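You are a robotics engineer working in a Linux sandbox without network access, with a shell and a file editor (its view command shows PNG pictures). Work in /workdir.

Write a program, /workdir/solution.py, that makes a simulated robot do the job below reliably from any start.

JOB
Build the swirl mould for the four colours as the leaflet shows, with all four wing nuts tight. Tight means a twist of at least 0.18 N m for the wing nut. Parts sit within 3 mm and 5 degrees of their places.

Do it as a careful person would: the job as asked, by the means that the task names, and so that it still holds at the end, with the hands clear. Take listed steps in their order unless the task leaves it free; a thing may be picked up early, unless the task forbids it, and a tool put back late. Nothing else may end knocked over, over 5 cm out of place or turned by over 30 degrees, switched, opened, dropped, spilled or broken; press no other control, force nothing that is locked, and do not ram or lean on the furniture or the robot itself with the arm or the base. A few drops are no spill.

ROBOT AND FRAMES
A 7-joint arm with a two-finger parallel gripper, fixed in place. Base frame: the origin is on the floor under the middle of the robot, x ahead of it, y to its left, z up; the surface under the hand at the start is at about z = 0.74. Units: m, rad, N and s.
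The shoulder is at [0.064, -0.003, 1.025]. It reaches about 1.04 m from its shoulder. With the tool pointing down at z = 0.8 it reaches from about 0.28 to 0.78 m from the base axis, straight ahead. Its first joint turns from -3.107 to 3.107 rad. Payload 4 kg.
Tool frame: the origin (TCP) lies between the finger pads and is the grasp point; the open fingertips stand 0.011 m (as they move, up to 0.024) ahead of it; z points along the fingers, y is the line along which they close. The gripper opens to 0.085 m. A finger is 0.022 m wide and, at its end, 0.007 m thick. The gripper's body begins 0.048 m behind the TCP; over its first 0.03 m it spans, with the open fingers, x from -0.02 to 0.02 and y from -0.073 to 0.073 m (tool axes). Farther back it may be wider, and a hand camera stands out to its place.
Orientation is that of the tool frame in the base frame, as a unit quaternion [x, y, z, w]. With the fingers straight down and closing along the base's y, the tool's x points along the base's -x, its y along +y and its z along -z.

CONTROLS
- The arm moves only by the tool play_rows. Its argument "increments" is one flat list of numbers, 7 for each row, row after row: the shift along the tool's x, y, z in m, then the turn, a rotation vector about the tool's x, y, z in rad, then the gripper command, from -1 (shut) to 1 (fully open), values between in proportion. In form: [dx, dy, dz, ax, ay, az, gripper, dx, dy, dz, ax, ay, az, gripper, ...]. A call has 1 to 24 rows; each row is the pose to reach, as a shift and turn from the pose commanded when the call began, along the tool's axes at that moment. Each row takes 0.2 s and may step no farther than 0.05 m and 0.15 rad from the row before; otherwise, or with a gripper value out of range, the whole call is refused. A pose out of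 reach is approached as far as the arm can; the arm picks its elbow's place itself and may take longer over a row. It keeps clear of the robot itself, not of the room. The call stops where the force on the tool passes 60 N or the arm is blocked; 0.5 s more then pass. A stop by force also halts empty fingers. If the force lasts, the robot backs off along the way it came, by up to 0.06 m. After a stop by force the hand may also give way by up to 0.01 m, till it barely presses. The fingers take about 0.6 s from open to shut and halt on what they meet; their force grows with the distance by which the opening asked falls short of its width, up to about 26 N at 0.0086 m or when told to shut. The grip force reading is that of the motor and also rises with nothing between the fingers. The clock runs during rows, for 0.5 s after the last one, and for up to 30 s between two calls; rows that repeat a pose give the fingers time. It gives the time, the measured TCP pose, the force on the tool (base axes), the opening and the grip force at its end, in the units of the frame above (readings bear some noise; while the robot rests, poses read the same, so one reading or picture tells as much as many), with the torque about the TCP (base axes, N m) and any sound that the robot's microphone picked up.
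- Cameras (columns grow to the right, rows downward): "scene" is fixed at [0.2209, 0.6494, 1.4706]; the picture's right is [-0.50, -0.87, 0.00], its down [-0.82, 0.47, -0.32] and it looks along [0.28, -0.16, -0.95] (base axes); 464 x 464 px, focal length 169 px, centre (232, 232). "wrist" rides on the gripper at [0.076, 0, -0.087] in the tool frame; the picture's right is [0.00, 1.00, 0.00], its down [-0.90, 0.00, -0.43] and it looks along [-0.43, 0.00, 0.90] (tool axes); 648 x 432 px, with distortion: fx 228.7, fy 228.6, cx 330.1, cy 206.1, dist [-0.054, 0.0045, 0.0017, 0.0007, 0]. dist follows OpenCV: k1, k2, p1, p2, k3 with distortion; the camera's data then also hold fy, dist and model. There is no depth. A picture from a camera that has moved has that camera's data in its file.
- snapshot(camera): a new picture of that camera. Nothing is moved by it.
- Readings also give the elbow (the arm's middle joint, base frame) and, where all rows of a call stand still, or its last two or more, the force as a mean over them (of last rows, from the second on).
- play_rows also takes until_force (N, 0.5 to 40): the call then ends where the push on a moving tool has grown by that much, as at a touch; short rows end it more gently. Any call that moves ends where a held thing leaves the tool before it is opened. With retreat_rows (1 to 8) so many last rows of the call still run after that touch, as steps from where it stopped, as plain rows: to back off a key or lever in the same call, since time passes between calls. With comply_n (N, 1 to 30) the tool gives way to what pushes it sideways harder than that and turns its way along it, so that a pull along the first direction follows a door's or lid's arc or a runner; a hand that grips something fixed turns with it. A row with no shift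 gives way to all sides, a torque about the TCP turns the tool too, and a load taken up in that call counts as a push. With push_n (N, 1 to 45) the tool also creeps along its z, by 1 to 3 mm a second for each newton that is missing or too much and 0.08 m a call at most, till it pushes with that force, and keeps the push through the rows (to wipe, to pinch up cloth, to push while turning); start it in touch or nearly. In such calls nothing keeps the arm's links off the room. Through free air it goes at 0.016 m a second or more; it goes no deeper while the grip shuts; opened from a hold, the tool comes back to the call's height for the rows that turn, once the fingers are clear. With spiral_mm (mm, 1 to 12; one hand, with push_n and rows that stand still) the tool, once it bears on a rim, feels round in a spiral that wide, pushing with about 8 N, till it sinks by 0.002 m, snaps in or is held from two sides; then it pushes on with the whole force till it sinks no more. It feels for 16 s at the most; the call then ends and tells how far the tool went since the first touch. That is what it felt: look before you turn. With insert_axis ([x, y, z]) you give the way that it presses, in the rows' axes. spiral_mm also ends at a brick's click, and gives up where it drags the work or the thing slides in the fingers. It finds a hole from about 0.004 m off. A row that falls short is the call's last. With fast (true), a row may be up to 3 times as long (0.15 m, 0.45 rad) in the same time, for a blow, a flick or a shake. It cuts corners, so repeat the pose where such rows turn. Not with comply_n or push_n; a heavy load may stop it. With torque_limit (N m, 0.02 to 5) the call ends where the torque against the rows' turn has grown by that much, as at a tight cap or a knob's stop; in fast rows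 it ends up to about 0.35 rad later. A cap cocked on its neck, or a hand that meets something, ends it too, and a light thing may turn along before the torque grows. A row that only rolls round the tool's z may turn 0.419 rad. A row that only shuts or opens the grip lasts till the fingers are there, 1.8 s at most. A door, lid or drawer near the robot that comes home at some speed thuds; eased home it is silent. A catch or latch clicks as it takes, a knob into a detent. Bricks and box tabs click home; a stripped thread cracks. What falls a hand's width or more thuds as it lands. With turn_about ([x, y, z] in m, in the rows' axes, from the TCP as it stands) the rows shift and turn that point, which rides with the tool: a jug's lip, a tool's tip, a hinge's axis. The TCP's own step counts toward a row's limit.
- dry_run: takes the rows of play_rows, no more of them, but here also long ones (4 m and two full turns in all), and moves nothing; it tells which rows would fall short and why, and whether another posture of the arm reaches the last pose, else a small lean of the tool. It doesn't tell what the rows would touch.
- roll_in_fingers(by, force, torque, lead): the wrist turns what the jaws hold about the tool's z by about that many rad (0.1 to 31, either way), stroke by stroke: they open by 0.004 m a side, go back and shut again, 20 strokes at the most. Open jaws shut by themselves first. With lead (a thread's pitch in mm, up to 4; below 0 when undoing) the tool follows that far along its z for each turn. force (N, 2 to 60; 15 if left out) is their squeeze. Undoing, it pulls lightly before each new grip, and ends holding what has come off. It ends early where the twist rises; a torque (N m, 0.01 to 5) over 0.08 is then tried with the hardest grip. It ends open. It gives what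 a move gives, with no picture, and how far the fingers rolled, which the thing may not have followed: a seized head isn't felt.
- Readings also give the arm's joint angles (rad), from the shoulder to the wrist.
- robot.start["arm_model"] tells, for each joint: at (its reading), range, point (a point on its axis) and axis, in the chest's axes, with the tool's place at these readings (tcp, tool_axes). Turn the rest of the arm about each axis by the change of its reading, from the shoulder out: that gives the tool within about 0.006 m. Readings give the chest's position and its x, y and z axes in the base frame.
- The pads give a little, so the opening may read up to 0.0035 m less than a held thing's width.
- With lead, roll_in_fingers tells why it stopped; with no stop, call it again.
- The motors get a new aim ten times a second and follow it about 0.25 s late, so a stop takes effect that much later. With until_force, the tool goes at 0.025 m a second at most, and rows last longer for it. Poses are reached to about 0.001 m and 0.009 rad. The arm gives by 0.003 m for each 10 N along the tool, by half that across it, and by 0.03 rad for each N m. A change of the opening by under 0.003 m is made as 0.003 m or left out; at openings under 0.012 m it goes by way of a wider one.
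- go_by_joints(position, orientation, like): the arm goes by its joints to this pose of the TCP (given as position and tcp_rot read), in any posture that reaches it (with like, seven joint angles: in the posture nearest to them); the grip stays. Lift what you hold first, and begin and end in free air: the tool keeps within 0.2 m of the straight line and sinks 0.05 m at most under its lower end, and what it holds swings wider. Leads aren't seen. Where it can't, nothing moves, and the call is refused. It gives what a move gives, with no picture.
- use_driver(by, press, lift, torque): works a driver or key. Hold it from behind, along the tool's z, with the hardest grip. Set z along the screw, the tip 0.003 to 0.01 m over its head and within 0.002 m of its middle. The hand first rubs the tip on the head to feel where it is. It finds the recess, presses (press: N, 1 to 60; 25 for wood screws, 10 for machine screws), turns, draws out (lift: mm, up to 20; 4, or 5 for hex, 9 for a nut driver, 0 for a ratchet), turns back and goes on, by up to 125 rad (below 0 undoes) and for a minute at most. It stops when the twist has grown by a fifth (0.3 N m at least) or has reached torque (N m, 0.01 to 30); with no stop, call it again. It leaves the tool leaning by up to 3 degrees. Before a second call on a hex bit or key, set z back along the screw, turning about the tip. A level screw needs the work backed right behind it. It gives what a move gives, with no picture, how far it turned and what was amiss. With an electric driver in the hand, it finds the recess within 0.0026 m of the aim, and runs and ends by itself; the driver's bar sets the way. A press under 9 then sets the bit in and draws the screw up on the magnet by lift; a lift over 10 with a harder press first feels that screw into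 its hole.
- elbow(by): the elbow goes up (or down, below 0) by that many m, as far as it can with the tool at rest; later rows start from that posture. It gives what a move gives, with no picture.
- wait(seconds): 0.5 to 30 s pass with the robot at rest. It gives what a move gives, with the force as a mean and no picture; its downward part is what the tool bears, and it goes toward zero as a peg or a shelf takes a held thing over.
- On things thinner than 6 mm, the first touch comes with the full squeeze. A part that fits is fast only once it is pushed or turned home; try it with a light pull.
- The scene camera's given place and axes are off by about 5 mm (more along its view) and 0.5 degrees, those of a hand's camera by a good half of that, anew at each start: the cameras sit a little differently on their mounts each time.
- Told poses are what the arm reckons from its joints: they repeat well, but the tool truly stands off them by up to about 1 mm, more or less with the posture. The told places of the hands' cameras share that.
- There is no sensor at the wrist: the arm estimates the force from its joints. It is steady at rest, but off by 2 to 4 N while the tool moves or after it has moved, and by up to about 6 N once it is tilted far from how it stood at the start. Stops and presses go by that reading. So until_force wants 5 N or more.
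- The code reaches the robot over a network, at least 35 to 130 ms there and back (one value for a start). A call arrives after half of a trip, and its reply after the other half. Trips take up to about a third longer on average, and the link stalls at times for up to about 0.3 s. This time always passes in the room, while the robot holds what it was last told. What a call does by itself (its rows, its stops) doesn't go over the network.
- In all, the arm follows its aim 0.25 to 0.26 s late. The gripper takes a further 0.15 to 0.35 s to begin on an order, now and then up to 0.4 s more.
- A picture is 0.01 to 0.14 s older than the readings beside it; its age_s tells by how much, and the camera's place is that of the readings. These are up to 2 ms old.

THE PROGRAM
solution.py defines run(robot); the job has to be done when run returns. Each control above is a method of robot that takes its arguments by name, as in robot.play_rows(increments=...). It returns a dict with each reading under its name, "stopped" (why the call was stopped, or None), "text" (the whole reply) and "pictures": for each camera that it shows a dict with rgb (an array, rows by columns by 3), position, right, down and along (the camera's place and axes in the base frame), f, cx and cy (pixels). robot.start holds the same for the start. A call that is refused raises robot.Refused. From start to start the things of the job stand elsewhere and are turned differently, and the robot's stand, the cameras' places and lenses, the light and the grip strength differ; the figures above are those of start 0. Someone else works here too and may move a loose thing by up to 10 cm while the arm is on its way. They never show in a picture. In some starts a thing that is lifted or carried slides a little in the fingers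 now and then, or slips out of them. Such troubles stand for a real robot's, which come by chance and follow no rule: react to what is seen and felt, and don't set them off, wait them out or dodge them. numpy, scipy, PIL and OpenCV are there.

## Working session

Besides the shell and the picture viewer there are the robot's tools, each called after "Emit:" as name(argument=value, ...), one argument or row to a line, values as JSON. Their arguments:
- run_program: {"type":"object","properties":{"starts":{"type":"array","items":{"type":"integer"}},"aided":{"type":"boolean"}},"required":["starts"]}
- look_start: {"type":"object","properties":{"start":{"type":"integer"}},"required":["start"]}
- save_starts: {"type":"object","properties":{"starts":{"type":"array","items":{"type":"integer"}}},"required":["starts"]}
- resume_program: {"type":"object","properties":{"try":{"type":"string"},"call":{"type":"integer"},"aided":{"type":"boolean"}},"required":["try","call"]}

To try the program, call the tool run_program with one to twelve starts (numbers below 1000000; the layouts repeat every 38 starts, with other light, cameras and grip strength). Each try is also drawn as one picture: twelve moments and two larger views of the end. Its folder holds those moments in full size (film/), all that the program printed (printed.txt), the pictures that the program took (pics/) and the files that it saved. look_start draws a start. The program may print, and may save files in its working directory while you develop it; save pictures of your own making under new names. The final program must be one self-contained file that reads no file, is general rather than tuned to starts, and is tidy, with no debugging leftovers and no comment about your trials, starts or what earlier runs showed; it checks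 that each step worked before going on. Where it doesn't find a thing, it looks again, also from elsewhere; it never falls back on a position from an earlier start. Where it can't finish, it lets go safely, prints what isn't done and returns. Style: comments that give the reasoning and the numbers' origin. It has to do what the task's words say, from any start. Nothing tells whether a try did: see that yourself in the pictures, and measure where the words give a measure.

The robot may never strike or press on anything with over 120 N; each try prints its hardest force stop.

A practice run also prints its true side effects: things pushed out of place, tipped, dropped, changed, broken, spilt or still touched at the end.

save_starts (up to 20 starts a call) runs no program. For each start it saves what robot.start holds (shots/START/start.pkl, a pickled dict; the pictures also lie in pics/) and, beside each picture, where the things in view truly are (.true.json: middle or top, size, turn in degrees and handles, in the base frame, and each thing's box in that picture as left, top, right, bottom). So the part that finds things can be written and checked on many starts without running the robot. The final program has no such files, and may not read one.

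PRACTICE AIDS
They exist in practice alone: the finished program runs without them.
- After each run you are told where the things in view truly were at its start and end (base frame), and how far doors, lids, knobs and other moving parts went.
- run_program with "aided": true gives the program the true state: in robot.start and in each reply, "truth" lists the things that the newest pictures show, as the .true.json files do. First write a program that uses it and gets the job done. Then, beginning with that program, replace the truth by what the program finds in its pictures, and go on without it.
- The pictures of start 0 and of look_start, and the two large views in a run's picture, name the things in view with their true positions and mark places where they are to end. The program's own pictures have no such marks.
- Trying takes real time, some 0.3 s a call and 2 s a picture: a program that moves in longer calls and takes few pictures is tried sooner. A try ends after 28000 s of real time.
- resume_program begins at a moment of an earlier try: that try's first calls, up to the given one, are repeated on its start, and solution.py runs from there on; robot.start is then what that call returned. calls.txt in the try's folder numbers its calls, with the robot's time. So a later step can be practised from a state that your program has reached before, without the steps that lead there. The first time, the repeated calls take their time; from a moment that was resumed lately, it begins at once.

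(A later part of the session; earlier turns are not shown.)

```bash
cd /workdir; cat src/70_hands.py
```

```text
# ---------------------------------------------------------------------------
# Handling: look, take, carry, slide home, screw down.
# ---------------------------------------------------------------------------

TOUCH = 7  # N; the force reading is off by up to 4 N on the move
CREEP = 8 * MM  # rows this short end gently at a touch
HUB, PAST_WINGS = 14.6 * MM, 46 * MM  # openings: on a nut's barrel, and clear of its wings at any turn
TWIST = 0.45  # N m; 0.18 is asked for, and the reading's noise is about 0.07
WOBBLE = {DIVIDER: 0.8, NUT: 5}  # degrees; the pads don't square up what they hold by edges 3 mm wide
ROLL_STEP = 0.2  # faster rolls make the arm swing its elbow


class Hands:
    def __init__(self, robot):
        self.robot = robot
        self.arm = Arm(robot)
        self.mount = inv(self.arm.tcp) @ camera_place(robot.start["pictures"]["wrist"])
        self.world = None
        self.held = self.grasp = None
        self.grip = self.taken = None  # the held thing's pose in the tool frame: as last seen, and as taken
        self.retried = False  # whether the held part has had its second chance
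        self.release = WIDEST  # the opening that there is room for where the hand last went in
        self.among_things = False  # whether the fingers may be round something
        self.doubt = None  # a shape and a seat, while it isn't known whether the part went in

    def look(self):
        data = self.robot.snapshot(camera="wrist")["pictures"]["wrist"]
        if self.held:
            self.held.pose = self.arm.tcp @ self.grip
        return Picture(data, self.arm.tcp, self.arm.opening, self.mount)

    def load(self, opening):
        """Boxes of the hand and of what it holds, in the tool frame."""
        return np.vstack([placed(self.held.shape.boxes, self.grip), hand(self.grasp.width)]) if self.held else hand(opening)

    def follow(self, rows, jaws=None):
        """A move through free air, which has to arrive."""
        stopped = self.arm.play(rows, jaws)
        if stopped or np.any(np.greater(gap(self.arm.tcp, rows[-1]), (4 * MM, 2 * DEG))):
            self.arm.aim = self.arm.aim if stopped else self.arm.tcp
            raise Trouble(f"the arm did not get where it should ({stopped or 'it fell short'})")
        self.arm.sync()

    def go(self, target, jaws=None, step=ROW_SHIFT):
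        self.follow(rows_along([self.arm.aim, target], step), jaws)

    def travel(self, goal, jaws=None):
        rows = route(self.arm.aim, goal, self.load(max(self.arm.jaws, jaws or 0)), self.world.obstacles(self.held))
        if not rows:
            raise Trouble("there is no clear way")
        self.follow(rows, jaws)
        if abs(self.arm.reply["joint angles"][2]) > 0.35:  # rolling swings the elbow out, but plans have it straight up
            self.arm.call(self.robot.elbow, by=0.2)

    def locate(self, thing, picture):
        """One picture tells little of depth, so the thing keeps its height and tilt."""
        found = fit(thing.shape, thing.pose, [picture], self.world.boxes(thing), spread(2, 0.2, 0.2, 2), search=8)
        if found.support < SEEN:
            raise Trouble(f"the {thing.shape.name} is not where it was")
        thing.pose = found.pose

    def holding(self):
        return -2.2 * MM < self.arm.opening - self.grasp.width < 2.2 * MM

    def locate_held(self, picture):
        """A held part sits as it was taken, unless the picture agrees better with its having slid or swung."""
        shape, others, tool = self.held.shape, self.world.boxes(self.held), picture.tool
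        # It can move only in the plane of the pads, and its weight draws it down.
        frame = tool @ shift(z=fingertip(picture.opening) - 8 * MM) @ turn_y(np.arctan2(-tool[2, 0], -tool[2, 2]))
        wobble = WOBBLE.get(shape, 0.4) * DEG

        def attempt(side, down, turn, search, swing=0):
            start = frame @ turn_y(swing * DEG) @ inv(frame) @ tool @ self.taken
            play = [side * MM, 0.3 * MM, down * MM, wobble, wobble + turn * DEG, wobble]
            return fit(shape, start, [picture], others, play, frame, search)

        found, slid = attempt(0.6, 0.6, 0, 4), attempt(1.2, 4, 1.6, 14)
        if slid.support < SEEN:
            swung = max((attempt(2, 4, 3, 14, swing) for swing in range(-90, 91, 6)), key=lambda one: one.support * (one.count > 30))
            slid = swung if swung.support > SEEN + 0.1 else slid
        if slid.support > found.support + 0.06:
            found, self.taken = slid, inv(tool) @ slid.pose
        if found.support < SEEN or not self.holding():
            raise Trouble(f"the {shape.name} has moved in the fingers")
        self.held.pose, self.grip = found.pose, inv(tool) @ found.pose

    def locate_mould(self, pictures, parts=()):
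        """Fits the mould as a whole, which may have been nudged, then each of these parts within its play."""
        world = self.world
        built = world.built()
        whole, others = joined(built, world.base.pose), world.boxes(*built)
        T = pose((*world.base.pose[:2, 3], TABLE), heading(world.base.pose[:3, 0]) * UP)
        found = fit(whole, T, pictures, others, spread(2, 0.4, 0.05, 1))
        nudged = fit(whole, T, pictures, others, spread(7, 0.4, 0.05, 3), search=24)
        found = nudged if nudged.support > found.support + 0.03 else found
        if found.support < SEEN:
            raise Trouble("the mould is not where it was")
        world.move_mould(found.pose)
        for thing in parts:
            found = fit_seated(world, thing, pictures)
            if found.support > SEEN and found.count > 15:
                thing.pose = found.pose

    def confirm(self, thing, pictures):
        """Sees to it that a part is in its seat. If it doesn't show there, it no longer counts as built in."""
        self.locate_mould(pictures, self.world.built(WALL, PIN, END))
        found = fit_seated(self.world, thing, pictures)
        if found.support < SEEN:
            self.world.things.remove(thing)
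            self.doubt = thing.shape, thing.seat
            raise Trouble(f"the {thing.shape.name} does not show in its seat")
        thing.pose = found.pose

    def reach_in(self, tool, what):
        self.among_things = True
        self.go(tool @ shift(z=-0.035))
        if self.arm.go(tool, step=CREEP, until_force=TOUCH) and gap(self.arm.tcp, tool)[0] > 2.5 * MM:
            raise Trouble(f"the fingers met something on their way to the {what.name}")

    def take(self, thing, move):
        thing.pose, self.grasp, self.release = move.take.part, move.grasp, move.take.opening
        self.travel(thing.pose @ move.grasp.pose @ shift(z=-STAND_OFF), self.release)
        self.locate(thing, self.look())
        tool = thing.pose @ move.grasp.pose
        self.reach_in(tool, thing.shape)
        above = carry(tool, hand_corners(move.grasp.width))[:, 2].min() - (self.world.ground(tool[None, :3, 3], 0) or TABLE)
        if above < 2.5 * MM:
            # The hand's height is uncertain by much of so low a hold, so the nearly shut fingers feel for the ground.
            self.arm.set_jaws(move.grasp.width + 7 * MM)
            advance = fingertip(move.grasp.width) - fingertip(self.arm.opening)
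            self.arm.go(moved(tool, -(above + advance + 4 * MM) * UP), step=CREEP / 2, until_force=TOUCH)
            self.arm.go(moved(self.arm.tcp, advance * -tool[2, 2] * UP))
        self.arm.set_jaws(0)
        if not self.holding():
            raise Trouble(f"the fingers missed the {thing.shape.name}")
        # The pads square the part up; along them it stays where the arm found it.
        off = inv(self.arm.tcp) @ tool
        self.held, self.retried = thing, False
        self.grip = self.taken = pose(off[:3, 3] * (1, 0, 1), rotvec(off) * (0, 1, 0)) @ inv(move.grasp.pose)

    def lift(self, height):
        self.go(moved(self.arm.aim, height * UP), step=0.015)

    def let_go(self, opening):
        if self.held:
            self.held.pose, self.held = self.arm.tcp @ self.grip, None
        self.release = opening
        self.arm.set_jaws(opening)
        self.go(self.arm.aim @ shift(z=-STAND_OFF), step=0.02)
        self.among_things = False

    def sink(self, height, pushes=1):
        """Lowers the held part's origin to a height, pushing on past so many touches. Returns how far it stays above."""
        for _ in range(pushes):
            above = (self.arm.tcp @ self.grip)[2, 3] - height
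            self.arm.go(moved(self.arm.aim, -(above + 1.5 * MM) * UP), step=CREEP, until_force=TOUCH)
            if not self.holding():
                raise Trouble(f"the {self.held.shape.name} slipped out of the fingers")
            above = (self.arm.tcp @ self.grip)[2, 3] - height
            if above < 2 * MM:
                break
        return above

    def set_down(self, leave):
        thing = self.held
        self.travel(moved(leave.part, PULL_OUT * UP) @ inv(self.grip))
        self.locate_held(self.look())
        self.go(moved(leave.part, 0.01 * UP) @ inv(self.grip))
        if self.sink(leave.part[2, 3]) > 4 * MM:
            raise Trouble(f"something lies where the {thing.shape.name} was to be set down")
        self.let_go(leave.opening)
        if thing.pose[2, 2] > 0.85:  # it has tipped upright
            ground = lowest(thing.shape, leave.part)
            thing.pose = resting(thing.shape, pose(thing.pose[:3, 3], heading(thing.pose[:3, 0]) * UP), ground)

    def line_up(self, seat, same, nudge):
        """Brings the held part over its seat. Both show in the same picture, so the camera's errors cancel."""
        shape = self.held.shape
        guides = self.world.built(GUIDES[shape][0]) if shape in GUIDES else []
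        for _ in range(4):
            picture = self.look()
            self.locate_held(picture)
            self.locate_mould([picture], guides)
            home = moved(lined_up(self.world, shape, seat), nudge)
            target = moved(home, (ENTRY[shape] + HOVER) * UP) @ same
            far, angle = gap(self.held.pose, target)
            if angle > 0.5 * DEG:
                self.go(target @ inv(self.grip))
                continue
            # The arm aims in steps of half a degree. What is left of the turn is evened out about the part's foot.
            foot = inv(same)[:3, 3]
            offset = carry(target, foot) - carry(self.held.pose, foot)
            if np.hypot(*offset[:2]) > 0.5 * MM or offset[2] < -3 * MM:
                self.go(moved(self.arm.aim, self.arm.tcp[:3, 3] + offset - self.arm.aim[:3, 3]))
            if far < 3 * MM:
                break
        return home @ same

    def slide_in(self, seat, leave):
        """Lines the held part up and lowers it into its seat. Where it catches, it tries a little aside."""
        shape = self.held.shape
        same = inv(self.world.base.pose @ seat) @ leave.part
        depth = ENTRY[shape] - (THREAD if shape is NUT else 0)
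        self.doubt = shape, seat
        self.travel(moved(leave.part, (ENTRY[shape] + HOVER + 0.015) * UP) @ inv(self.grip))
        for x, y in [(0, 0), (0, 0), (1, 0), (-1, 0), (0, 1), (0, -1)]:
            home = self.line_up(seat, same, self.world.base.pose[:3, :3] @ (x, y, 0) * 0.9 * MM)
            entry = home[2, 3] + ENTRY[shape]
            # A long part that catches at one end turns in the fingers without any force to speak of, so each stage is looked at.
            if all(self.sink(entry - stage, pushes) < min(stage / 2, 6 * MM) and self.steady() for stage, pushes in ((7 * MM, 1), (depth, 3))):
                return
            self.lift(entry + HOVER - (self.arm.tcp @ self.grip)[2, 3])
        raise Trouble(f"the {shape.name} does not go in")

    def steady(self):
        before = self.grip
        self.locate_held(self.look())
        return farthest(self.held.shape, before, self.grip) < 3 * MM

    def roll_to(self, T, roll, deeper=0.0, **options):
        """Rolls the tool, which stands at T but for its roll. Returns why it stopped early, or None."""
        start = to_polar(self.arm.aim)[3]
        shares = spaced(0, 1, ROLL_STEP / max(abs(roll - start), ROLL_STEP))[1:]
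        azimuth, radius, height = to_polar(T)[:3]
        return self.arm.play([from_polar(azimuth, radius, height - share * deeper, start + share * (roll - start))
                              for share in shares], **options)

    def screw_down(self, nut):
        """Turns a nut in half turns, till it has twice in a row resisted with the twist asked.

        The jaws shut on the barrel, so that the wings lie between the pads and can't slip past them.
        Clockwise is towards a smaller roll.
        """
        self.release = PAST_WINGS
        centre = self.world.base.pose @ nut.seat
        azimuth, radius = to_polar(centre)[:2]
        self.travel(from_polar(azimuth, radius, centre[2, 3] + 0.09, self.stroke_start(heading(nut.pose[:3, 0]) - azimuth)), PAST_WINGS)
        self.confirm(nut, [self.look()])
        azimuth, radius = to_polar(nut.pose)[:2]
        tool = from_polar(azimuth, radius, centre[2, 3] + 3.5 * MM + fingertip(HUB), self.stroke_start(heading(nut.pose[:3, 0]) - azimuth))
        self.roll_to(self.arm.aim, to_polar(tool)[3])
        self.reach_in(tool, NUT)
        turned, stops = 0.0, 0
        while stops < 2:
            self.arm.set_jaws(0)
            if abs(self.arm.opening - HUB) > 3 * MM or turned > 9 * 2 * np.pi:
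                raise Trouble("the nut does not turn down")
            start = to_polar(self.arm.tcp)[3]
            stopped = self.roll_to(tool, -np.pi / 2, 0.8 * MM, torque_limit=TWIST)
            if stopped and "torque" not in stopped:
                raise Trouble(f"turning the nut ended early ({stopped})")
            end = to_polar(self.arm.tcp)[3]
            turned += start - end
            # The wings lag by up to 30 degrees before they meet the pads, and the arm gives about as much again.
            stops = 0 if not stopped else stops + 1 if start - end < 90 * DEG else 1
            self.arm.aim = self.arm.tcp if stopped else self.arm.aim
            self.arm.set_jaws(PAST_WINGS)
            if stops < 2:
                self.roll_to(tool, self.stroke_start(end + (25 * DEG if stopped else 0)))
        self.let_go(PAST_WINGS)
        self.confirm(nut, [self.look()])
        if nut.pose[2, 3] > centre[2, 3] + 2.5 * MM:
            raise Trouble("the nut has jammed above the bar")
        nut.tight = True

    @staticmethod
    def stroke_start(roll):
        """The roll, or the one half a turn on, that leaves at least 70 degrees to turn."""
        return (roll + 20 * DEG) % np.pi - 20 * DEG
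```

```bash
cd /workdir; cat src/80_builder.py src/90_run.py; cat dev/aid.py dev/full.py dev/quick.py dev/drop.py
```

```text
# ---------------------------------------------------------------------------
# The job: look round, then one step after the other, each planned from what was last seen.
# ---------------------------------------------------------------------------

LOOKOUT = 1.05  # the fingers pass over the leaflet's top, 0.27 m above the table


class Builder(Hands):
    def __init__(self, robot):
        super().__init__(robot)
        self.rounds = 0
        self.setbacks = 0  # since a part was last built in
        self.random = np.random.default_rng(0)
        self.wood = None
        self.overview = []  # pictures that show where the table ends

    def find_table(self):
        """First sight of the table. The hand starts rolled close to its stop, so it turns the short way."""
        azimuth, radius, height = to_polar(self.arm.tcp)[:3]
        self.go(from_polar(azimuth, radius, max(height, LOOKOUT), np.sign(self.arm.reply["joint angles"][6]) * np.pi / 2))
        scene = self.robot.snapshot(camera="scene")["pictures"]["scene"]
        self.overview += [Picture(scene, self.arm.tcp, self.arm.opening, inv(self.arm.tcp) @ camera_place(scene)), self.look()]
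        self.world = World(find_table(self.overview, [wood_colour([picture]) for picture in self.overview]))

    def sweep(self, radius, height, roll):
        """Pictures along an arc over the table, drawn in where the room's walls are near. Each round has other places."""
        load, obstacles = self.load(WIDEST), self.world.obstacles(self.held)
        turns = np.linspace(-52, 52, 6) + (-7, 0, 7)[self.rounds % 3]
        azimuths = np.minimum(heading(self.world.table[:3, 0]) + turns * DEG, JOINT_HIGH[0] - 6 * DEG)
        pictures = []
        for azimuth in azimuths[::1 if to_polar(self.arm.tcp)[0] < azimuths.mean() else -1]:
            options = (from_polar(azimuth, drawn_in, height, roll) for drawn_in in np.arange(radius, 0.33, -0.03))
            for T in options:
                if joints(T) is not None and clearance(placed(load, T), obstacles, 0.06) > 0.05:
                    self.travel(T, None if self.held else WIDEST)
                    pictures.append(self.look())
                    pictures[-1].hand = np.vstack([placed(load[:-len(hand(WIDEST))], self.arm.tcp), pictures[-1].hand])
                    break
        return pictures

    def look_round(self):
        """Two sweeps, with the camera on either side of the hand, and from them all that is on the table."""
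        if not self.world:
            self.find_table()
        world, first = self.world, not self.world.things
        height = LOOKOUT if first or self.held else LOOKOUT - 0.07
        roll = np.copysign(np.pi / 2, to_polar(self.arm.tcp)[3])
        self.rounds += 1
        pictures = []
        for radius, roll in ((0.42, roll), (0.62, -roll)):
            pictures += self.sweep(radius, height, roll)
            if not pictures:
                raise Trouble("there is no room to look round")
            if first:
                self.wood = wood_colour(pictures)
                world.table = find_table(self.overview + pictures,
                                         [wood_colour([picture]) for picture in self.overview] + [self.wood] * len(pictures))
        if first:
            find_mould(table_survey(world, pictures, self.wood), world)
            self.mount = calibrate(pictures, self.mount, at_height(world.base.pose, TABLE))
            for picture in pictures:
                picture.set_mount(self.mount)
        take_stock(world, pictures, self.wood, self.held)

    def look_from_both_sides(self, point):
        """Two pictures of a place, from as low and near as there is room for."""
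        azimuth, radius = to_polar(pose(point))[:2]
        obstacles = self.world.obstacles()
        rolls = np.linspace(1, -1, 7) * np.copysign(80 * DEG, to_polar(self.arm.tcp)[3])
        for above, back in sorted(itertools.product(np.arange(0.06, 0.22, 0.02), np.arange(0, 0.32, 0.02)), key=sum):
            poses = [from_polar(azimuth, radius - np.copysign(back, radius - 0.45), point[2] + above, roll) for roll in rolls]
            if all(joints(T) is not None and clearance(placed(hand(WIDEST), T), obstacles) > 0.025 for T in poses):
                self.travel(poses[0], WIDEST)
                first = self.look()
                self.follow(rows_along(poses))
                return [first, self.look()]
        raise Trouble("there is no room for a closer look")

    def holds_on(self, thing):
        """Has a close look at a loose part, and tells how it can be taken."""
        point = (*middle(thing.shape, thing.pose)[:2], min(corners(thing.boxes)[:, 2].max(), OVERHEAD))
        find_again(self.world, thing, self.look_from_both_sides(np.array(point)), self.wood)
        # What failed once might fail again, so setbacks bring some chance into the choice.
        return [Hold(grasp, take._replace(cost=take.cost + self.random.uniform(0, min(0.3 * self.setbacks, 2))))
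                for grasp, take in holds_for(thing.shape, thing.pose, self.world.obstacles(thing))]

    def spots_for(self, thing):
        """Free spots, the best first; after setbacks, others first."""
        spots = free_spots(self.world, thing)
        return list(np.roll(spots, -(self.setbacks // 2), axis=0))

    def look_into_seat(self, shape, seat):
        """A part that was lost over its seat may have dropped in."""
        world, self.doubt = self.world, None
        thing = Thing(shape, world.base.pose @ seat, seat)
        pictures = self.look_from_both_sides(np.array([*thing.pose[:2, 3], corners(thing.boxes)[:, 2].max()]))
        twins = [other for other in world.loose(shape) if clearance(other.boxes, thing.boxes) < 0]
        world.things = [other for other in world.things if other not in twins]
        self.locate_mould(pictures)
        found = fit_seated(world, thing, pictures)
        thing.pose = found.pose
        world.things += [thing] if found.support > SEEN + 0.1 else twins

    def carry_on(self, thing, holds, seats):
        """Brings a part into the first of these seats that it can, or else to a free spot. Tells if it found a way."""
        moves = ((best_fitting(self.world, thing, holds, seat), seat) for seat in seats)
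        move, seat = next((option for option in moves if option[0]), (None, None))
        move = move or best_set_down(self.world, thing, holds, self.spots_for(thing))
        if not move:
            return False
        if not self.held:
            self.take(thing, move)
            self.lift(PULL_OUT)
        if seat is None:
            self.set_down(move.leave)
            self.setbacks += bool(seats)
        else:
            self.slide_in(seat, move.leave)
            thing.seat, self.doubt = seat, None
            self.let_go(move.leave.opening)
            self.confirm(thing, [self.look()])
        return True

    def see_to_held(self, seats):
        """A part that is still in the hand after a trouble gets one more try. Then it is put down, to be taken anew."""
        if not self.retried:
            self.retried = True
            self.locate_held(self.look())
            self.grasp = self.grasp._replace(pose=inv(self.grip))
            if self.carry_on(self.held, [Hold(self.grasp, Stop(0, None, None))], seats):
                return
        name = self.held.shape.name
        self.put_down()
        raise Trouble(f"the {name} had to be put down")

    def haul(self, path):
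        """Slides the mould along a path by its first wall."""
        world = self.world
        wall = world.built(WALL)[0]
        obstacles = world.obstacles(wall, world.base)
        moves = []
        for grasp, take in holds_for(WALL, wall.pose, obstacles, GRASPS[WALL] + HAUL_GRASPS):
            leave = best_stop((path[-1] @ inv(path[0]) @ take.part)[None], grasp, 0.01, obstacles)
            moves += [Move(grasp.cost + take.cost + leave.cost, grasp, take, leave)] if leave else []
        if not moves:
            raise Trouble("the mould can't be held to slide it")
        move = min(moves, key=lambda move: move.cost)
        self.take(wall, move)
        self.held = None
        tool = inv(path[0]) @ self.arm.aim
        self.arm.play([T @ tool for T in path], until_force=25)
        world.move_mould(self.arm.tcp @ inv(tool))
        self.let_go(move.leave.opening)
        self.locate_mould([self.look()], [wall])

    def step(self):
        """Does the next thing that is to be done. Tells if there was one."""
        world, shape = self.world, due(self.world)
        if self.held:
            self.see_to_held(open_seats(world, shape) if self.held.shape is shape else [])
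            return True
        if self.doubt:
            self.look_into_seat(*self.doubt)
            return True
        for nut in world.built(NUT):
            if not nut.tight:
                self.screw_down(nut)
                return True
        if shape is None:
            return False
        # The small parts may lie where the mould has to pass, or where its walls would keep the hand from them.
        path = haul_path(world, world.loose(COMB, NUT))
        world.keep_out = site(path)
        for thing in world.loose(COMB, BAR, NUT) if shape in (WALL, PIN) else []:
            thing.cleared = thing.cleared or not crowded(world, thing)
            if not thing.cleared and holds_for(thing.shape, thing.pose, world.obstacles(thing)):
                thing.cleared = True
                if self.carry_on(thing, self.holds_on(thing), []):
                    return True
        if len(path) > 1 and len(world.built()) > 1:
            self.haul(haul_path(world, []))
            return True
        for thing, seat in pairing(world, shape):
            if self.carry_on(thing, self.holds_on(thing), [seat] + open_seats(world, shape)):
                return True
        raise Trouble(f"no {shape.name} is found that can be taken")

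    def back_off(self):
        """From wherever a step ended, out into free air."""
        arm = self.arm
        if self.held and not self.holding():
            self.held, self.among_things = None, arm.tcp[2, 3] < OVERHEAD
        if not self.held and self.among_things:
            arm.set_jaws(self.release)
            arm.go(arm.aim @ shift(z=-STAND_OFF), step=0.02)
            self.among_things = False
        rows = climb(arm.aim, TABLE + 0.22, 0.6)
        if gap(rows[0], rows[-1])[0] > MM:
            arm.play(rows_along(rows, 0.02))

    def progress(self):
        return sum(1 + thing.tight for thing in self.world.built()) if self.world else 0

    def finish(self):
        """Puts down what is still held, clears the hand, and tells what isn't done."""
        try:
            self.back_off()
            if self.held:
                self.put_down()
                self.back_off()
        except Trouble as trouble:
            print(f"The hand may not be clear: {trouble}.")
        left = [f"{count} {shape.name}(s) to put in" for shape in SEATS
                if (count := len(open_seats(self.world, shape) if self.world else SEATS[shape]))]
        left += ["a nut to tighten" for nut in (self.world.built(NUT) if self.world else []) if not nut.tight]
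        print("Not done: " + ", ".join(left) + "." if left else "The mould is built and its four nuts are tight.")

    def put_down(self):
        """The last resort for a held part, however it sits in the fingers: down on a free spot, by feel."""
        height = OVERHEAD + np.linalg.norm(corners(placed(self.held.shape.boxes, self.grip)), axis=1).max()
        self.follow(rows_along(climb(self.arm.aim, height, 0.6)))
        for turn, spot in itertools.product((to_polar(self.arm.aim)[3:], [0]), self.spots_for(self.held)):
            top, bottom = (from_polar(*to_polar(pose(spot))[:2], z, *turn) for z in (height, TABLE))
            if all(joints(T) is not None for T in (top, bottom)):
                self.travel(top)
                self.arm.go(bottom, step=CREEP, until_force=TOUCH)
                self.let_go(self.release)
                return
        raise Trouble(f"there is no room for the {self.held.shape.name}")


# Troubles come by chance, and most are over after one more look. So many in a row with no part built in are not.
MOST_SETBACKS = 16


def run(robot):
    builder = Builder(robot)
    record, lost = 0, True
    while builder.setbacks < MOST_SETBACKS:
        try:
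            if lost:
                builder.back_off()
                builder.look_round()
                lost = False
            if not builder.step():
                break
        except Trouble as trouble:
            print(f"Setback: {trouble}.")
            builder.setbacks, lost = builder.setbacks + 1, True
        if builder.progress() > record:
            record, builder.setbacks = builder.progress(), 0
    builder.finish()

import pickle, time, sys, traceback
LOG=open('log.txt','w')
def log(*a):
    print(*a,file=LOG,flush=True)
KIND={'mould base':BASE,'brass pin':PIN,'long mould wall':WALL,'slotted mould end':END,'divider':DIVIDER,'spacer comb':COMB,'clamp bar':BAR,'wing nut':NUT,'divider board':DIVIDER_BOARD,'mould wall board':WALL_BOARD,'swirl mould leaflet':LEAFLET}
def fmt(T): return f"{np.round(T[:3,3]/MM,1).tolist()} {np.round(rotvec(T)/DEG,1).tolist()}"
TRUTH={}
class Spy:
    def __init__(s,robot):
        s.r=robot; s.start=robot.start; s.Refused=robot.Refused; s.n=0; s.truth=[]; s.t=0
    def __getattr__(s,name):
        f=getattr(s.r,name)
        def g(**k):
            o=f(**k); s.n+=1
            if name=='snapshot':
                tr=o.get('truth',[]); s.truth=tr['things'] if isinstance(tr,dict) else tr
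                log(f'#{s.n} snapshot')
            elif name=='dry_run': log(f'#{s.n} dry',o['text'])
            else:
                s.t=o['time_s']
                kk={a:b for a,b in k.items() if a!='increments'}
                log(f"#{s.n} {name} {len(k.get('increments',[]))//7} {kk or ''} t={o['time_s']} p={o['position']} F={o['force']} M={o['ft_torque']} op={o['opening']} ff={o['finger_force']} j3={o['joint angles'][2]} {(o['stopped'] or '')[:90]}",{a:b for a,b in o.items() if a not in('stopped','text','time_s','position','tcp_rot','force','ft_torque','opening','finger_force','joint angles','elbow','chest position','chest axes','pictures','truth') and not a.startswith(('joints allow','stopped in','mean force'))} or '')
            return o
        return g
_fit=fit; FITS=open('fits.pkl','wb'); NPIC=[0]; QUIET=[0]
_look=Hands.look
def look(self):
    p=_look(self); NPIC[0]+=1; p.k=NPIC[0]
    pickle.dump(('pic',p.k,p.tool,p.opening,self.mount,self.robot.n,self.robot.truth),FITS); FITS.flush()
    return p
Hands.look=look
def fit(shape,T,pictures,others,spread,axes=None,search=6,**k):
    f=_fit(shape,T,pictures,others,spread,axes,search,**k)
    if len(pictures)<3 and not QUIET[0] and hasattr(pictures[0],'k'):
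        log(f'   fit {shape.name} p{pictures[0].k} n={f.count} s={f.support:.2f} d={fmt(inv(T)@f.pose)}')
        pickle.dump(('fit',[p.k for p in pictures],shape.name if shape.name!='mould' else (shape.edges.astype(np.float32),shape.radii.astype(np.float32),shape.cores),T,others.astype(np.float32),spread,axes,search,f.pose,f.support),FITS); FITS.flush()
    return f
_find=find
def find(*a,**k):
    QUIET[0]+=1
    try: return _find(*a,**k)
    finally: QUIET[0]-=1
def freeze(w):
    return dict(table=w.table,clutter=w.clutter,keep_out=w.keep_out,things=[(t.shape.name,t.pose,None if t.seat is None else (-1 if t.shape is BASE else [s is t.seat for s in SEATS[t.shape]].index(True)),t.tight,t.cleared) for t in w.things])
def thaw(d):
    w=World(d['table']); w.clutter=d.get('clutter',NO_BOXES); w.keep_out=d['keep_out']; S={s.name:s for s in KIND.values()}
    for n,T,k,tight,cl in d['things']:
        t=Thing(S[n],T); t.seat=None if k is None else np.eye(4) if k<0 else SEATS[S[n]][k]; t.tight=tight; t.cleared=cl; w.things.append(t)
    return w
def save_state(h,tag):
    if not h.world: return
    d=dict(world=freeze(h.world),mount=h.mount,aim=h.arm.aim,tcp=h.arm.tcp,jaws=h.arm.jaws,n=h.robot.n,wood=h.wood,rounds=h.rounds,release=h.release,grip=h.grip,taken=h.taken,grasp=h.grasp and tuple(h.grasp),held=h.world.things.index(h.held) if h.held in h.world.things else None,k=NPIC[0])
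    pickle.dump(('state',h.robot.n,tag,d),FITS); FITS.flush()
def load_state(h,run,n):
    f=open(f'/workdir/runs/{run}/fits.pkl','rb')
    while 1:
        r=pickle.load(f)
        if r[0]=='state' and r[1]==n: break
    d=r[3]; h.world=thaw(d['world']); h.arm.aim=d['aim']; h.arm.jaws=d['jaws']; h.robot.n=n
    for k in ('mount','wood','rounds','release','grip','taken'): setattr(h,k,d[k])
    h.grasp=d['grasp'] and Grasp(*d['grasp']); h.held=None if d['held'] is None else h.world.things[d['held']]
def wrap_method(name,before=None,after=None,quiet=0):
    f=getattr(Builder,name)
    def g(self,*a,**k):
        if before: before(self,*a)
        QUIET[0]+=quiet
        try: o=f(self,*a,**k)
        finally: QUIET[0]-=quiet
        if after: after(self,o,*a)
        return o
    setattr(Builder,name,g)
def lean(T): return round(np.degrees(np.arccos(np.clip(-T[2,2],-1,1))))
def verror(h,t):
    c=[x for x in h.robot.truth if KIND.get(x['name']) is t.shape]
    if not c: return ''
    m=middle(t.shape,t.pose); x=min(c,key=lambda x:np.linalg.norm(m-x['centre']))
    return f"err={np.round((m-x['centre'])/MM,1).tolist()} tilt {x['tilt']}/{np.degrees(np.arccos(np.clip(t.pose[2,2],-1,1))):.0f} yaw {x['yaw']}/{heading(t.pose[:3,0])/DEG:.1f}"
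wrap_method('step',lambda h:(save_state(h,'step'),log(f'=== STEP call {h.robot.n} t={h.robot.t} built {len(h.world.built())}')))
wrap_method('look_round',lambda h:(save_state(h,'round'),log(f'=== ROUND call {h.robot.n}')),lambda h,o:log('=== STOCK',' '.join(f'{s.name}:{len(h.world.all_of(s))}' for s in KIND.values() if len(h.world.all_of(s))!=(KINDS[s].count if s in KINDS else 1)) or 'complete'))
wrap_method('back_off',lambda h:(save_state(h,'back'),log(f'=== BACK call {h.robot.n}')))
wrap_method('holds_on',None,lambda h,o,t:log('=== holds',t.shape.name,len(o),verror(h,t)))
wrap_method('take',lambda h,t,m:log('=== take',t.shape.name,'lean',lean(m.take.part@m.grasp.pose),lean(m.leave.part@m.grasp.pose),'w',m.grasp.width,'open',round(m.take.opening,4),round(m.leave.opening,4),'cost',round(m.cost,2)))
wrap_method('set_down',lambda h,l:log('=== set_down',fmt(l.part)))
wrap_method('haul',lambda h,p:log('=== haul',np.round(gap(p[0],p[-1]),3)))
_fs=fit_seated
def fit_seated(w,t,p):
    QUIET[0]+=t.shape is NUT
    f=_fs(w,t,p); QUIET[0]-=t.shape is NUT
    if t.shape is NUT: log(f'=== nut s={f.support:.2f} n={f.count}',fmt(inv(w.base.pose@t.seat)@f.pose))
    return f
wrap_method('look_into_seat',None,lambda h,o,s,seat:log('=== into seat',s.name,len(h.world.built(s))))
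_Trouble=Trouble.__init__
def _ti(s,*a): _Trouble(s,*a); log('=== TROUBLE',*a)
Trouble.__init__=_ti

MOST_SETBACKS=5
_bo=Builder.back_off
def _limit(h):
    if h.robot.t>LIMIT: h.setbacks=99
    _bo(h)
LIMIT=2000; Builder.back_off=_limit
def main(robot):
    try: job(Spy(robot))
    except Exception: log(traceback.format_exc()); print(traceback.format_exc()[-600:])

# screw down only the first nut
_sd=Builder.screw_down
def screw_down(self,nut):
    if any(t.tight for t in self.world.built(NUT)): nut.tight=True
    else: _sd(self,nut)
Builder.screw_down=screw_down

# practice only: opens the fingers for a moment in a lift or travel, to see the recovery work
DROP=dict(row=None,rng=None,p=0.3,w=0,left=99,kinds=None,span=(1,14))
_getattr=Spy.__getattr__
def _ga(s,name):
    g=_getattr(s,name)
    if name!='play_rows': return g
    def h(**k):
        if DROP['row'] is None: return g(**k)
        rows=np.array(k['increments']).reshape(-1,7)
        if (rows[:,6]>-0.99).any() or 'until_force' in k: DROP['row']=None; return g(**k)
        if DROP['row']>=len(rows): DROP['row']-=len(rows); return g(**k)
        i=DROP['row']; DROP['row']=None
        rows=np.vstack([rows,[rows[-1]]*4])[:min(i+4,24)]
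        rows[i:i+3,6]=min(1,2*(DROP['w']+0.009)/WIDEST-1)
        log('=== INJECT row',i); DROP['left']-=1
        g(increments=rows.ravel().tolist())
        o=g(increments=[0,0,0,0,0,0,-1]*4); o['stopped']='injected drop'
        return o
    return h
Spy.__getattr__=_ga
def _arm(h,o,t,m):
    if DROP['rng'] is None: DROP['rng']=np.random.default_rng(int(np.asarray(h.robot.start['pictures']['scene']['rgb']).sum())%99991+SALT)
    if t.seat is None and DROP['left']>0 and (not DROP['kinds'] or t.shape.name in DROP['kinds']) and DROP['rng'].random()<DROP['p']:
        DROP['row']=int(DROP['rng'].integers(*DROP['span'])); DROP['w']=m.grasp.width
SALT=0
wrap_method('take',None,_arm)
```

```bash
cd /workdir/dev; cat t_drops.py t_dv.py dropsim.py sim.py; cat sub.py show.py; sed -n 1,121p data.py | head -130
```

```text
from dropsim import *
from collections import Counter
C=pickle.load(open('/workdir/data/drops.pkl','rb'))
def case(k):
    i,d,j=C[k]; w=World(d['table']); w.clutter=d['clutter']; w.keep_out=d['keep_out']
    for n,T,q,tight,cl in d['things']:
        t=Thing(SHAPES[n],T); t.seat=None if q is None else np.eye(4) if q<0 else SEATS[SHAPES[n]][q]; t.tight=tight; t.cleared=cl; w.things.append(t)
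    return w,w.things[j]
def chain(w,t,n=5):
    out=[]; seats=open_seats(w,t.shape) if due(w) is t.shape else []
    for _ in range(n):
        for choice in (None,odd_grasps(t.shape)):
            H=holds_for(t.shape,t.pose,w.obstacles(t),choice)
            if any(best_fitting(w,t,H,s) for s in seats): return out+['Fit' if choice else 'fit']
            m=H and best_set_down(w,t,H,free_spots(w,t))
            if m: break
        if not m:
            sh=best_shove(w,t,np.random.default_rng(0))
            if not sh: return out+['NOMOVE' if H else 'NOHOLD']
            d=sh[1][:3,3]-sh[0][:3,3]; t.pose=settle_pose(t.shape,moved(t.pose,d-6*MM*unit(d)),w.boxes(t),np.random.default_rng(0)); out.append('shove'); continue
        out.append('Set' if choice else 'set'); t.pose=m.leave.part
        if not seats: return out
        if t.pose[2,2]>0.85: t.pose=resting(t.shape,pose(t.pose[:3,3],(0,0,heading(t.pose[:3,0]))),corners(t.boxes)[:,2].min())
    return out+['LOOP']
def one(k):
    w,t=case(k); m=middle(t.shape,t.pose); l=carry(inv(w.base.pose),m)
    where='mould' if clearance(t.boxes,np.vstack([x.boxes for x in w.built()]))<0.003 else 'else'
    return k,t.shape.name,where,' '.join(chain(w,t))
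if __name__=='__main__':
    from multiprocessing import Pool
    with Pool(2) as p: R=p.map(one,[int(a) for a in sys.argv[1:]] or range(len(C)),4)
    pickle.dump(R,open('/workdir/data/drops_out.pkl','wb'))
    for s in SEATS:
        for where in ('else','mould'): print(s.name,where,dict(Counter(r[3] for r in R if r[1]==s.name and r[2]==where).most_common()))
from t_drops import *
R=pickle.load(open('/workdir/data/drops_out.pkl','rb')); ims=[];lab=[]
for spec in sys.argv[1:]:
    n,where,res,cnt=spec.split(':'); L=[r for r in R if r[1]==n and where in r[2] and res in r[3]]
    for r in L[::max(1,len(L)//int(cnt))][:int(cnt)]:
        w,t=case(r[0]); m=middle(t.shape,t.pose)
        ims.append(topview([(x.shape,x.pose) for x in w.things if x is not t],[(t.boxes,(0,255,0))],sc=760,x0=m[0]-0.15,y0=m[1]-0.15,n=0.3))
        lab.append(f"{r[0]} z{(m[2]-TABLE)/MM:.0f} t{np.degrees(np.arccos(np.clip(t.pose[2,2],-1,1))):.0f} {r[3][-6:]}")
sheet(ims,'/workdir/v.png',6,1,lab)
# plausible resting poses of parts dropped on their way, for testing the planner
from sim import *
import copy,os
def settle_pose(shape,T,others,rng):
    others=np.vstack([box((-2000,2000),(-2000,2000),(600,740)),others]); C=corners(shape.boxes); cm=shape.boxes[0,3] if shape is not COMB else middle(shape,np.eye(4))
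    ok=lambda T:clearance(placed(shape.boxes,T),others,0.002)>=0
    while not ok(T): T=moved(T,0.005*UP)
    def fall(T,s):
        while s>0.0002:
            if ok(moved(T,-s*UP)): T=moved(T,-s*UP)
            else: s/=2
        return T
    T=fall(T,0.008); near=others[[clearance(b[None],placed(shape.boxes,T),0.2)<0.12 for b in others]]; others=near; fails=0
    while fails<120:
        a=rng.choice([0.15,0.05,0.015]); c=carry(T,cm)
        k=rng.normal(size=3)*(1,1,0.3)*a if rng.random()<0.6 else T[:3,rng.integers(3)]*rng.normal()*a
        p=carry(T,C[rng.integers(len(C))]*rng.random()**0.3+0*cm) if rng.random()<0.7 else c
        N=moved(pose(p,k)@pose(-p)@T,rng.normal(size=3)*(1,1,0.5)*a*0.01)
        dz=carry(N,cm)[2]-c[2]
        if dz<-1e-5 and ok(N): T=fall(N,0.001); fails=0 if dz<-1e-4 else fails+1
        else: fails+=1
    return T
class Drop(Exception): pass
class Dropper(Fake):
    def put(s,leave,rise,tag):
        t,m=s.held,s.m; B=leave.part@m.grasp.pose
        rows=route(s.at,moved(B,rise*UP),np.vstack([hand(m.grasp.width),placed(t.shape.boxes,inv(m.grasp.pose))]),s.world.obstacles(t))
        if rows and not(t.shape is NUT and s.rng.random()<0.6):
            for _ in range(2):
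                i=s.rng.integers(4,len(rows)); T=rows[i]@inv(m.grasp.pose)
                if np.linalg.norm((T-t.pose)[:2,3])<0.03: continue
                T=moved(about_middle(t.shape,T,s.rng.normal(size=3)*0.15),s.rng.normal(size=3)*(1,1,0)*(0.03 if t.shape in(NUT,PIN) else 0.012))
                if s.rng.random()<0.6: T=about_middle(t.shape,T,T[:3,0]*s.rng.choice([-1,1])*s.rng.uniform(0.4,1.5))
                w=s.world; P=settle_pose(t.shape,T,w.boxes(t),s.rng)
                s.cases.append((dict(table=w.table,clutter=w.clutter,keep_out=w.keep_out,things=[(x.shape.name,P if x is t else x.pose,None if x.seat is None else (-1 if x.shape is BASE else [q is x.seat for q in SEATS[x.shape]].index(True)),x.tight,x.cleared) for x in w.things]),w.things.index(t)))
        super().put(leave,rise,tag)
def make(i):
    f=Dropper(true_world(i)); f.rng=np.random.default_rng(i); f.cases=[]
    try:
        for _ in range(40):
            if not f.step(): break
    except Trouble: pass
    return [(i,*c) for c in f.cases]
if __name__=='__main__':
    from multiprocessing import Pool
    with Pool(2) as p: C=sum(p.map(make,[0,1,2,3,4,5,6,7,8,9,10,12,13,17,18,22],1),[])
    pickle.dump(C,open('/workdir/data/drops.pkl','wb')); print(len(C))
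# the real Builder.step with the hands faked
from data import *
import time
def lean(T): return np.degrees(np.arccos(np.clip(-T[2,2],-1,1)))
class Fake(Builder):
    def __init__(s,w):
        s.world=w; s.random=np.random.default_rng(0); s.held=s.doubt=None; s.setbacks=0; s.out=[]; s.at=from_polar(heading(w.table[:3,0]),0.5,1.05,0)
    def look(s): return None
    def confirm(s,*a): pass
    def holds_on(s,t): return holds_for(t.shape,t.pose,s.world.obstacles(t))
    def take(s,t,m):
        t.pose=m.take.part; A=t.pose@m.grasp.pose; s.m=m; s.held=t
        s.r1=route(s.at,A@shift(z=-STAND_OFF),hand(m.take.opening),s.world.obstacles()); s.at=A
    def lift(s,h): s.at=moved(s.at,h*UP)
    def put(s,leave,rise,tag):
        t,m=s.held,s.m; B=leave.part@m.grasp.pose
        r2=route(s.at,moved(B,rise*UP),np.vstack([hand(m.grasp.width),placed(t.shape.boxes,inv(m.grasp.pose))]),s.world.obstacles(t))
        if tag or lean(s.at)>11 or not(s.r1 and r2): s.out.append(f"{t.shape.name[0]}{tag}{lean(s.at):.0f}/{lean(B):.0f}"+('' if s.r1 else '!R1')+('' if r2 else '!R2'))
        s.at=B@shift(z=-STAND_OFF); t.pose=leave.part; s.held=None
        if tag and t.pose[2,2]>0.85: t.pose=resting(t.shape,pose(t.pose[:3,3],(0,0,heading(t.pose[:3,0]))),corners(t.boxes)[:,2].min())
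    def set_down(s,leave): s.put(leave,PULL_OUT,'s' if abs(leave.part[2,2])>0.85 else 'R')
    def slide_in(s,seat,leave): s.put(leave,ENTRY[s.held.shape]+HOVER+0.015,'')
    def let_go(s,o): pass
    def screw_down(s,n): n.tight=True
    def haul(s,path):
        d=gap(path[0],path[-1]); s.out.append(f'H{d[0]*1000:.0f},{d[1]/DEG:.0f}'); s.world.move_mould(path[-1])
def play(w,n=45):
    f=Fake(w); t0=time.time()
    try:
        for _ in range(n):
            if not f.step(): break
        else: f.out.append('!LOOP')
    except Trouble as e: f.out.append(f'!{e} [{len(w.loose(due(w)))}]')
    return ' '.join(f.out)+f' {time.time()-t0:.0f}s'
def one(i): return play(true_world(i))
if __name__=='__main__':
    from multiprocessing import Pool
    L=[int(a) for a in sys.argv[1:]] or range(38)
    with Pool(2) as p:
        for i,o in zip(L,p.imap(one,L)): print(i,o,flush=True)
def sub(path,*pairs):
    path='/workdir/'+path; s=open(path).read()
    for a,b in zip(pairs[::2],pairs[1::2]):
        assert s.count(a)==1,(path,a,s.count(a))
        s=s.replace(a,b)
    open(path,'w').write(s)
def cut(path,start,end,new):
    path='/workdir/'+path; s=open(path).read(); a=s.index(start); b=s.index(end,a) if end else len(s)
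    open(path,'w').write(s[:a]+new+s[b:])
import cv2,numpy as np,os
def sheet(ims,out,cols,sc=1,labels=None):
    """ims: RGB"""
    if os.path.exists(out): os.remove(out)
    ims=[np.clip(i,0,255).astype(np.uint8) for i in ims]; ims=[np.dstack([i]*3) if i.ndim==2 else i[:,:,::-1] for i in ims]
    ims=[cv2.resize(i,None,fx=sc,fy=sc,interpolation=cv2.INTER_AREA if sc<1 else cv2.INTER_CUBIC) for i in ims]
    h=max(i.shape[0] for i in ims); w=max(i.shape[1] for i in ims)
    ims=[np.ascontiguousarray(np.pad(i,((0,h-i.shape[0]),(0,w-i.shape[1]),(0,0)))) for i in ims]
    for i,l in zip(ims,labels or []): cv2.putText(i,str(l),(4,h-6),0,0.5,(0,255,255),1)
    while len(ims)%cols: ims.append(ims[0]*0)
    cv2.imwrite(out,np.vstack([np.hstack(ims[i:i+cols]) for i in range(0,len(ims),cols)]))
import sys,pickle; sys.path.insert(0,'/workdir'); sys.path.insert(0,'/workdir/dev')
from lib import *
import lib
from show import sheet
np.set_printoptions(suppress=True,linewidth=200,precision=3)
KIND={'mould base':BASE,'brass pin':PIN,'long mould wall':WALL,'slotted mould end':END,'divider':DIVIDER,'spacer comb':COMB,'clamp bar':BAR,'wing nut':NUT,'divider board':DIVIDER_BOARD,'mould wall board':WALL_BOARD,'swirl mould leaflet':LEAFLET}
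def true_pose(t):
    s=KIND[t['name']]; T=pose(t['centre'],(0,0,t['yaw']*DEG))
    if s is BAR: T=T@turn_z(np.pi/2)
    if s is LEAFLET: return at_height(T,0.74)@shift(0,-0.0965,0.003)@turn_x(55*DEG)
    if t['tilt']>45: T=T@turn_x(np.pi/2)
    return T@shift(z=-t['size'][2]/2)
def tcp_of(r): return pose(r['position'],Rotation.from_quat(r['tcp_rot']).as_rotvec())
def load(i):
    d=pickle.load(open(f'/workdir/data/s{i}.pkl','rb'))
    M=inv(tcp_of(d['start']))@camera_place(d['start']['pictures']['wrist'])
    pics=[Picture(x['pic'],tcp_of(x['reply']),x['reply']['opening'],M) for x in d['data']]
    th=[(KIND[t['name']],true_pose(t),t) for t in d['truth'] if t['name'] in KIND]
    return pics,th,M,d
def draw(pic,items,others=None,sc=2,col=(255,255,0)):
    im=cv2.resize(pic.rgb,None,fx=sc,fy=sc,interpolation=cv2.INTER_CUBIC).clip(0,255).astype(np.uint8)
    for k,it in enumerate(items):
        s,T=it[:2]
        o=np.vstack([NO_BOXES]+[placed(x[0].boxes,x[1]) for j,x in enumerate(items) if j!=k])
        P,_=seen_edges(s,T,pic,o)
        for u in (pic.project(carry(T,P))+0.5)*sc-0.5: cv2.circle(im,(int(u[0]*16),int(u[1]*16)),12,col,-1,cv2.LINE_AA,4)
    return im
def wire(im,pic,boxes,sc=2,col=(255,0,0)):
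    for b in boxes:
        c=corners(b[None])
        for i,j in itertools.combinations(range(8),2):
            if bin(i^j).count('1')==1:
                u=(pic.project(np.linspace(c[i],c[j],6))+0.5)*sc-0.5
                if pic.inside(u/sc,-100).all(): cv2.polylines(im,[(u*16).astype(np.int32)],False,col,1,cv2.LINE_AA,4)
    return im
def things(i):
    import json
    th={}
    for c in ('scene','wrist'):
        for t in json.load(open(f'/workdir/shots/{i}/pics/000_{c}.true.json'))['things']:
            th[(t['name'],tuple(t['centre']))]=t
    return [(KIND[t['name']],true_pose(t),t) for t in th.values() if t['name'] in KIND]
COL={'base':(150,150,160),'wall':(255,255,255),'pin':(255,200,0),'end':(255,100,160),'divider':(0,200,200),'comb':(120,90,60),'bar':(200,200,255),'nut':(255,60,60),'leaflet':(200,200,120)}
def topview(items,extra=(),sc=500,x0=-0.25,y0=-0.55,n=1.5):
    im=np.zeros((int(n*sc),int(n*sc),3),np.uint8)
    px=lambda P:(np.c_[(y0+n-P[:,1])*sc,(x0+n-P[:,0])*sc]*16).astype(np.int32)
    cv2.circle(im,tuple(int(v) for v in px(SHOULDER[None])[0]),int(0.70*sc*16),(0,90,0),1,cv2.LINE_AA,4)
    for boxes,col in [(placed(it[0].boxes,it[1]),COL.get(it[0].name,(70,90,130))) for it in items]+list(extra):
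        for b in boxes: cv2.polylines(im,[cv2.convexHull(px(corners(b[None])))],True,col,1,cv2.LINE_AA,4)
    return im
def table_from_scene(st):
    sc=st['pictures']['scene']
    p=Picture(sc,np.eye(4),0.085,camera_place(sc))
    xs=np.arange(-0.8,1.5,0.005); X,Y=np.meshgrid(xs,xs)
    px=p.project(np.dstack([X,Y,0*X+TABLE])); o=sample(p.rgb,px)*p.inside(px)[...,None]
    l=np.log(o+4); a=l[...,0]-l[...,1]; b=l[...,1]-l[...,2]
    m=((a>0.08)&(a<0.6)&(b>0.15)&(b<0.75)).astype(np.uint8)
    m=cv2.morphologyEx(m,cv2.MORPH_OPEN,np.ones((5,5)))
    n,lab,stt,c=cv2.connectedComponentsWithStats(cv2.dilate(m,np.ones((9,9))))
    k=1+np.argmax(stt[1:,4])
    pts=np.c_[X[(lab==k)&(m>0)],Y[(lab==k)&(m>0)]].astype(np.float32)
    r=cv2.minAreaRect(pts); ang=round(r[2]%90/45)%2*45*DEG
    u=np.array([np.cos(ang),np.sin(ang)]); v=np.array([-u[1],u[0]])
    far=np.percentile(pts@u,99.8); right=np.percentile(pts@v,0.3)
    return pose((*((far-0.4)*u+(right+0.66)*v),TABLE),(0,0,ang)),np.array([0.4,0.66])
def true_world(i):
    import os
    st=pickle.load(open(f'/workdir/shots/{i}/start.pkl','rb'))
    w=World(table_from_scene(st)[0]); th=things(i)
    if os.path.exists(f'/workdir/data/w{i}.pkl'): w.table,c,_=pickle.load(open(f'/workdir/data/w{i}.pkl','rb')); w.clutter=np.vstack([NO_BOXES]+[placed(box((-12,12),(-12,12),(0,30)),pose(p)) for p in c[::4]])
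    if os.path.exists(f'/workdir/data/s{i}.pkl'):
        for x in load(i)[1]:
            if not any(y[0] is x[0] and np.linalg.norm(np.subtract(x[2]['centre'],y[2]['centre']))<0.004 for y in th): th.append(x)
    w.things=[Thing(s,T) for s,T,t in th]
    def frame(P,Q):
        P=np.array(P)*MM; Q=np.array(Q); a=heading(Q[1]-Q[0])-heading(P[1]-P[0])
        T=turn_z(a); return moved(T,(*(Q.mean(0)[:2]-carry(T,(*P.mean(0),0))[:2]),TABLE))
    side=lambda t:t.pose[:3,3]@w.table[:3,1]; depth=lambda t:t.pose[:3,3]@w.table[:3,0]
    if not w.all_of(WALL_BOARD): w.things.append(Thing(WALL_BOARD,frame([(35,-75),(35,75)],[t.pose[:3,3] for t in sorted(w.all_of(END),key=depth)])))
    if not w.all_of(DIVIDER_BOARD): w.things.append(Thing(DIVIDER_BOARD,frame([(103,0),(27,0)],[t.pose[:3,3] for t in sorted(w.all_of(DIVIDER),key=side)[::2]])))
    if not w.all_of(LEAFLET): w.things.append(Thing(LEAFLET,w.table@shift(0.07,0.05)@turn_z(-np.pi/2)@shift(z=0.003)@turn_x(55*DEG)))
    w.base.seat=np.eye(4)
    return w
SHAPES={s.name:s for s in KIND.values()}; SHAPES['grooves']=WALL.grooves
class Run:
    def __init__(s,name):
        import glob
        s.dir=f'/workdir/runs/{name}'; s.files=sorted(glob.glob(s.dir+'/pics/*_wrist.png'),key=lambda f:int(f.split('/')[-1].split('_')[0])); s.meta={}; s.fits=[]; s.states={}; s.truth={}
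        f=open(s.dir+'/fits.pkl','rb')
        try:
            while 1:
                r=pickle.load(f)
                if r[0]=='pic': s.meta[r[1]]=r[2:6]; s.truth[r[1]]=r[6] if len(r)>6 else []
                elif r[0]=='state': s.states[r[1]]=dict(r[3],tag=r[2])
                else:
                    sh=SHAPES[r[2]] if isinstance(r[2],str) else Shape('mould','grey',0)
                    if sh.name=='mould': sh.edges,sh.radii,sh.boxes=[x.astype(float) for x in r[2]]; sh.cores=sh.boxes
                    s.fits.append(dict(k=r[1][0],ks=r[1],shape=sh,T=r[3],others=r[4].astype(float),spread=r[5],axes=r[6],search=r[7],out=r[8],support=r[9]))
        except EOFError: pass
        s.files=s.files[len(s.files)-len(s.meta):]
    def pic(s,k,mount=None):
        import json
        f=s.files[k-1]; d=json.load(open(f[:-3]+'json')); d['rgb']=cv2.imread(f)[:,:,::-1]
        tool,op,M,n=s.meta[k]
        p=Picture(d,tool,op,s.meta[max(s.meta)][2] if mount is None else mount); p.k=k
        return p
    def between(s,a,b): return [k for k,m in s.meta.items() if a<m[3]<=b]
    def world(s,n):
        d=s.states[n]['world']; w=World(d['table']); w.clutter=d.get('clutter',NO_BOXES); w.keep_out=d['keep_out']
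        for n,T,k,tight,cl in d['things']:
            t=Thing(SHAPES[n],T); t.seat=None if k is None else np.eye(4) if k<0 else SEATS[SHAPES[n]][k]; t.tight=tight; t.cleared=cl; w.things.append(t)
        return w
    def show(s,k,sc=2,key='out'):
        p=s.pic(k); im=cv2.resize(p.rgb,None,fx=sc,fy=sc,interpolation=cv2.INTER_CUBIC).clip(0,255).astype(np.uint8)
        for f in s.fits:
            if k in f['ks']: dots(im,p,f['shape'],f[key],f['others'],sc,(0,255,255) if f['shape'].name=='mould' else (255,255,0))
        return im
def dots(im,p,shape,T,others,sc,col):
    P,_=seen_edges(shape,T,p,others)
    for u in (p.project(carry(T,P))+0.5)*sc-0.5: cv2.circle(im,(int(u[0]*16),int(u[1]*16)),14,col,-1,cv2.LINE_AA,4)
    return im
```

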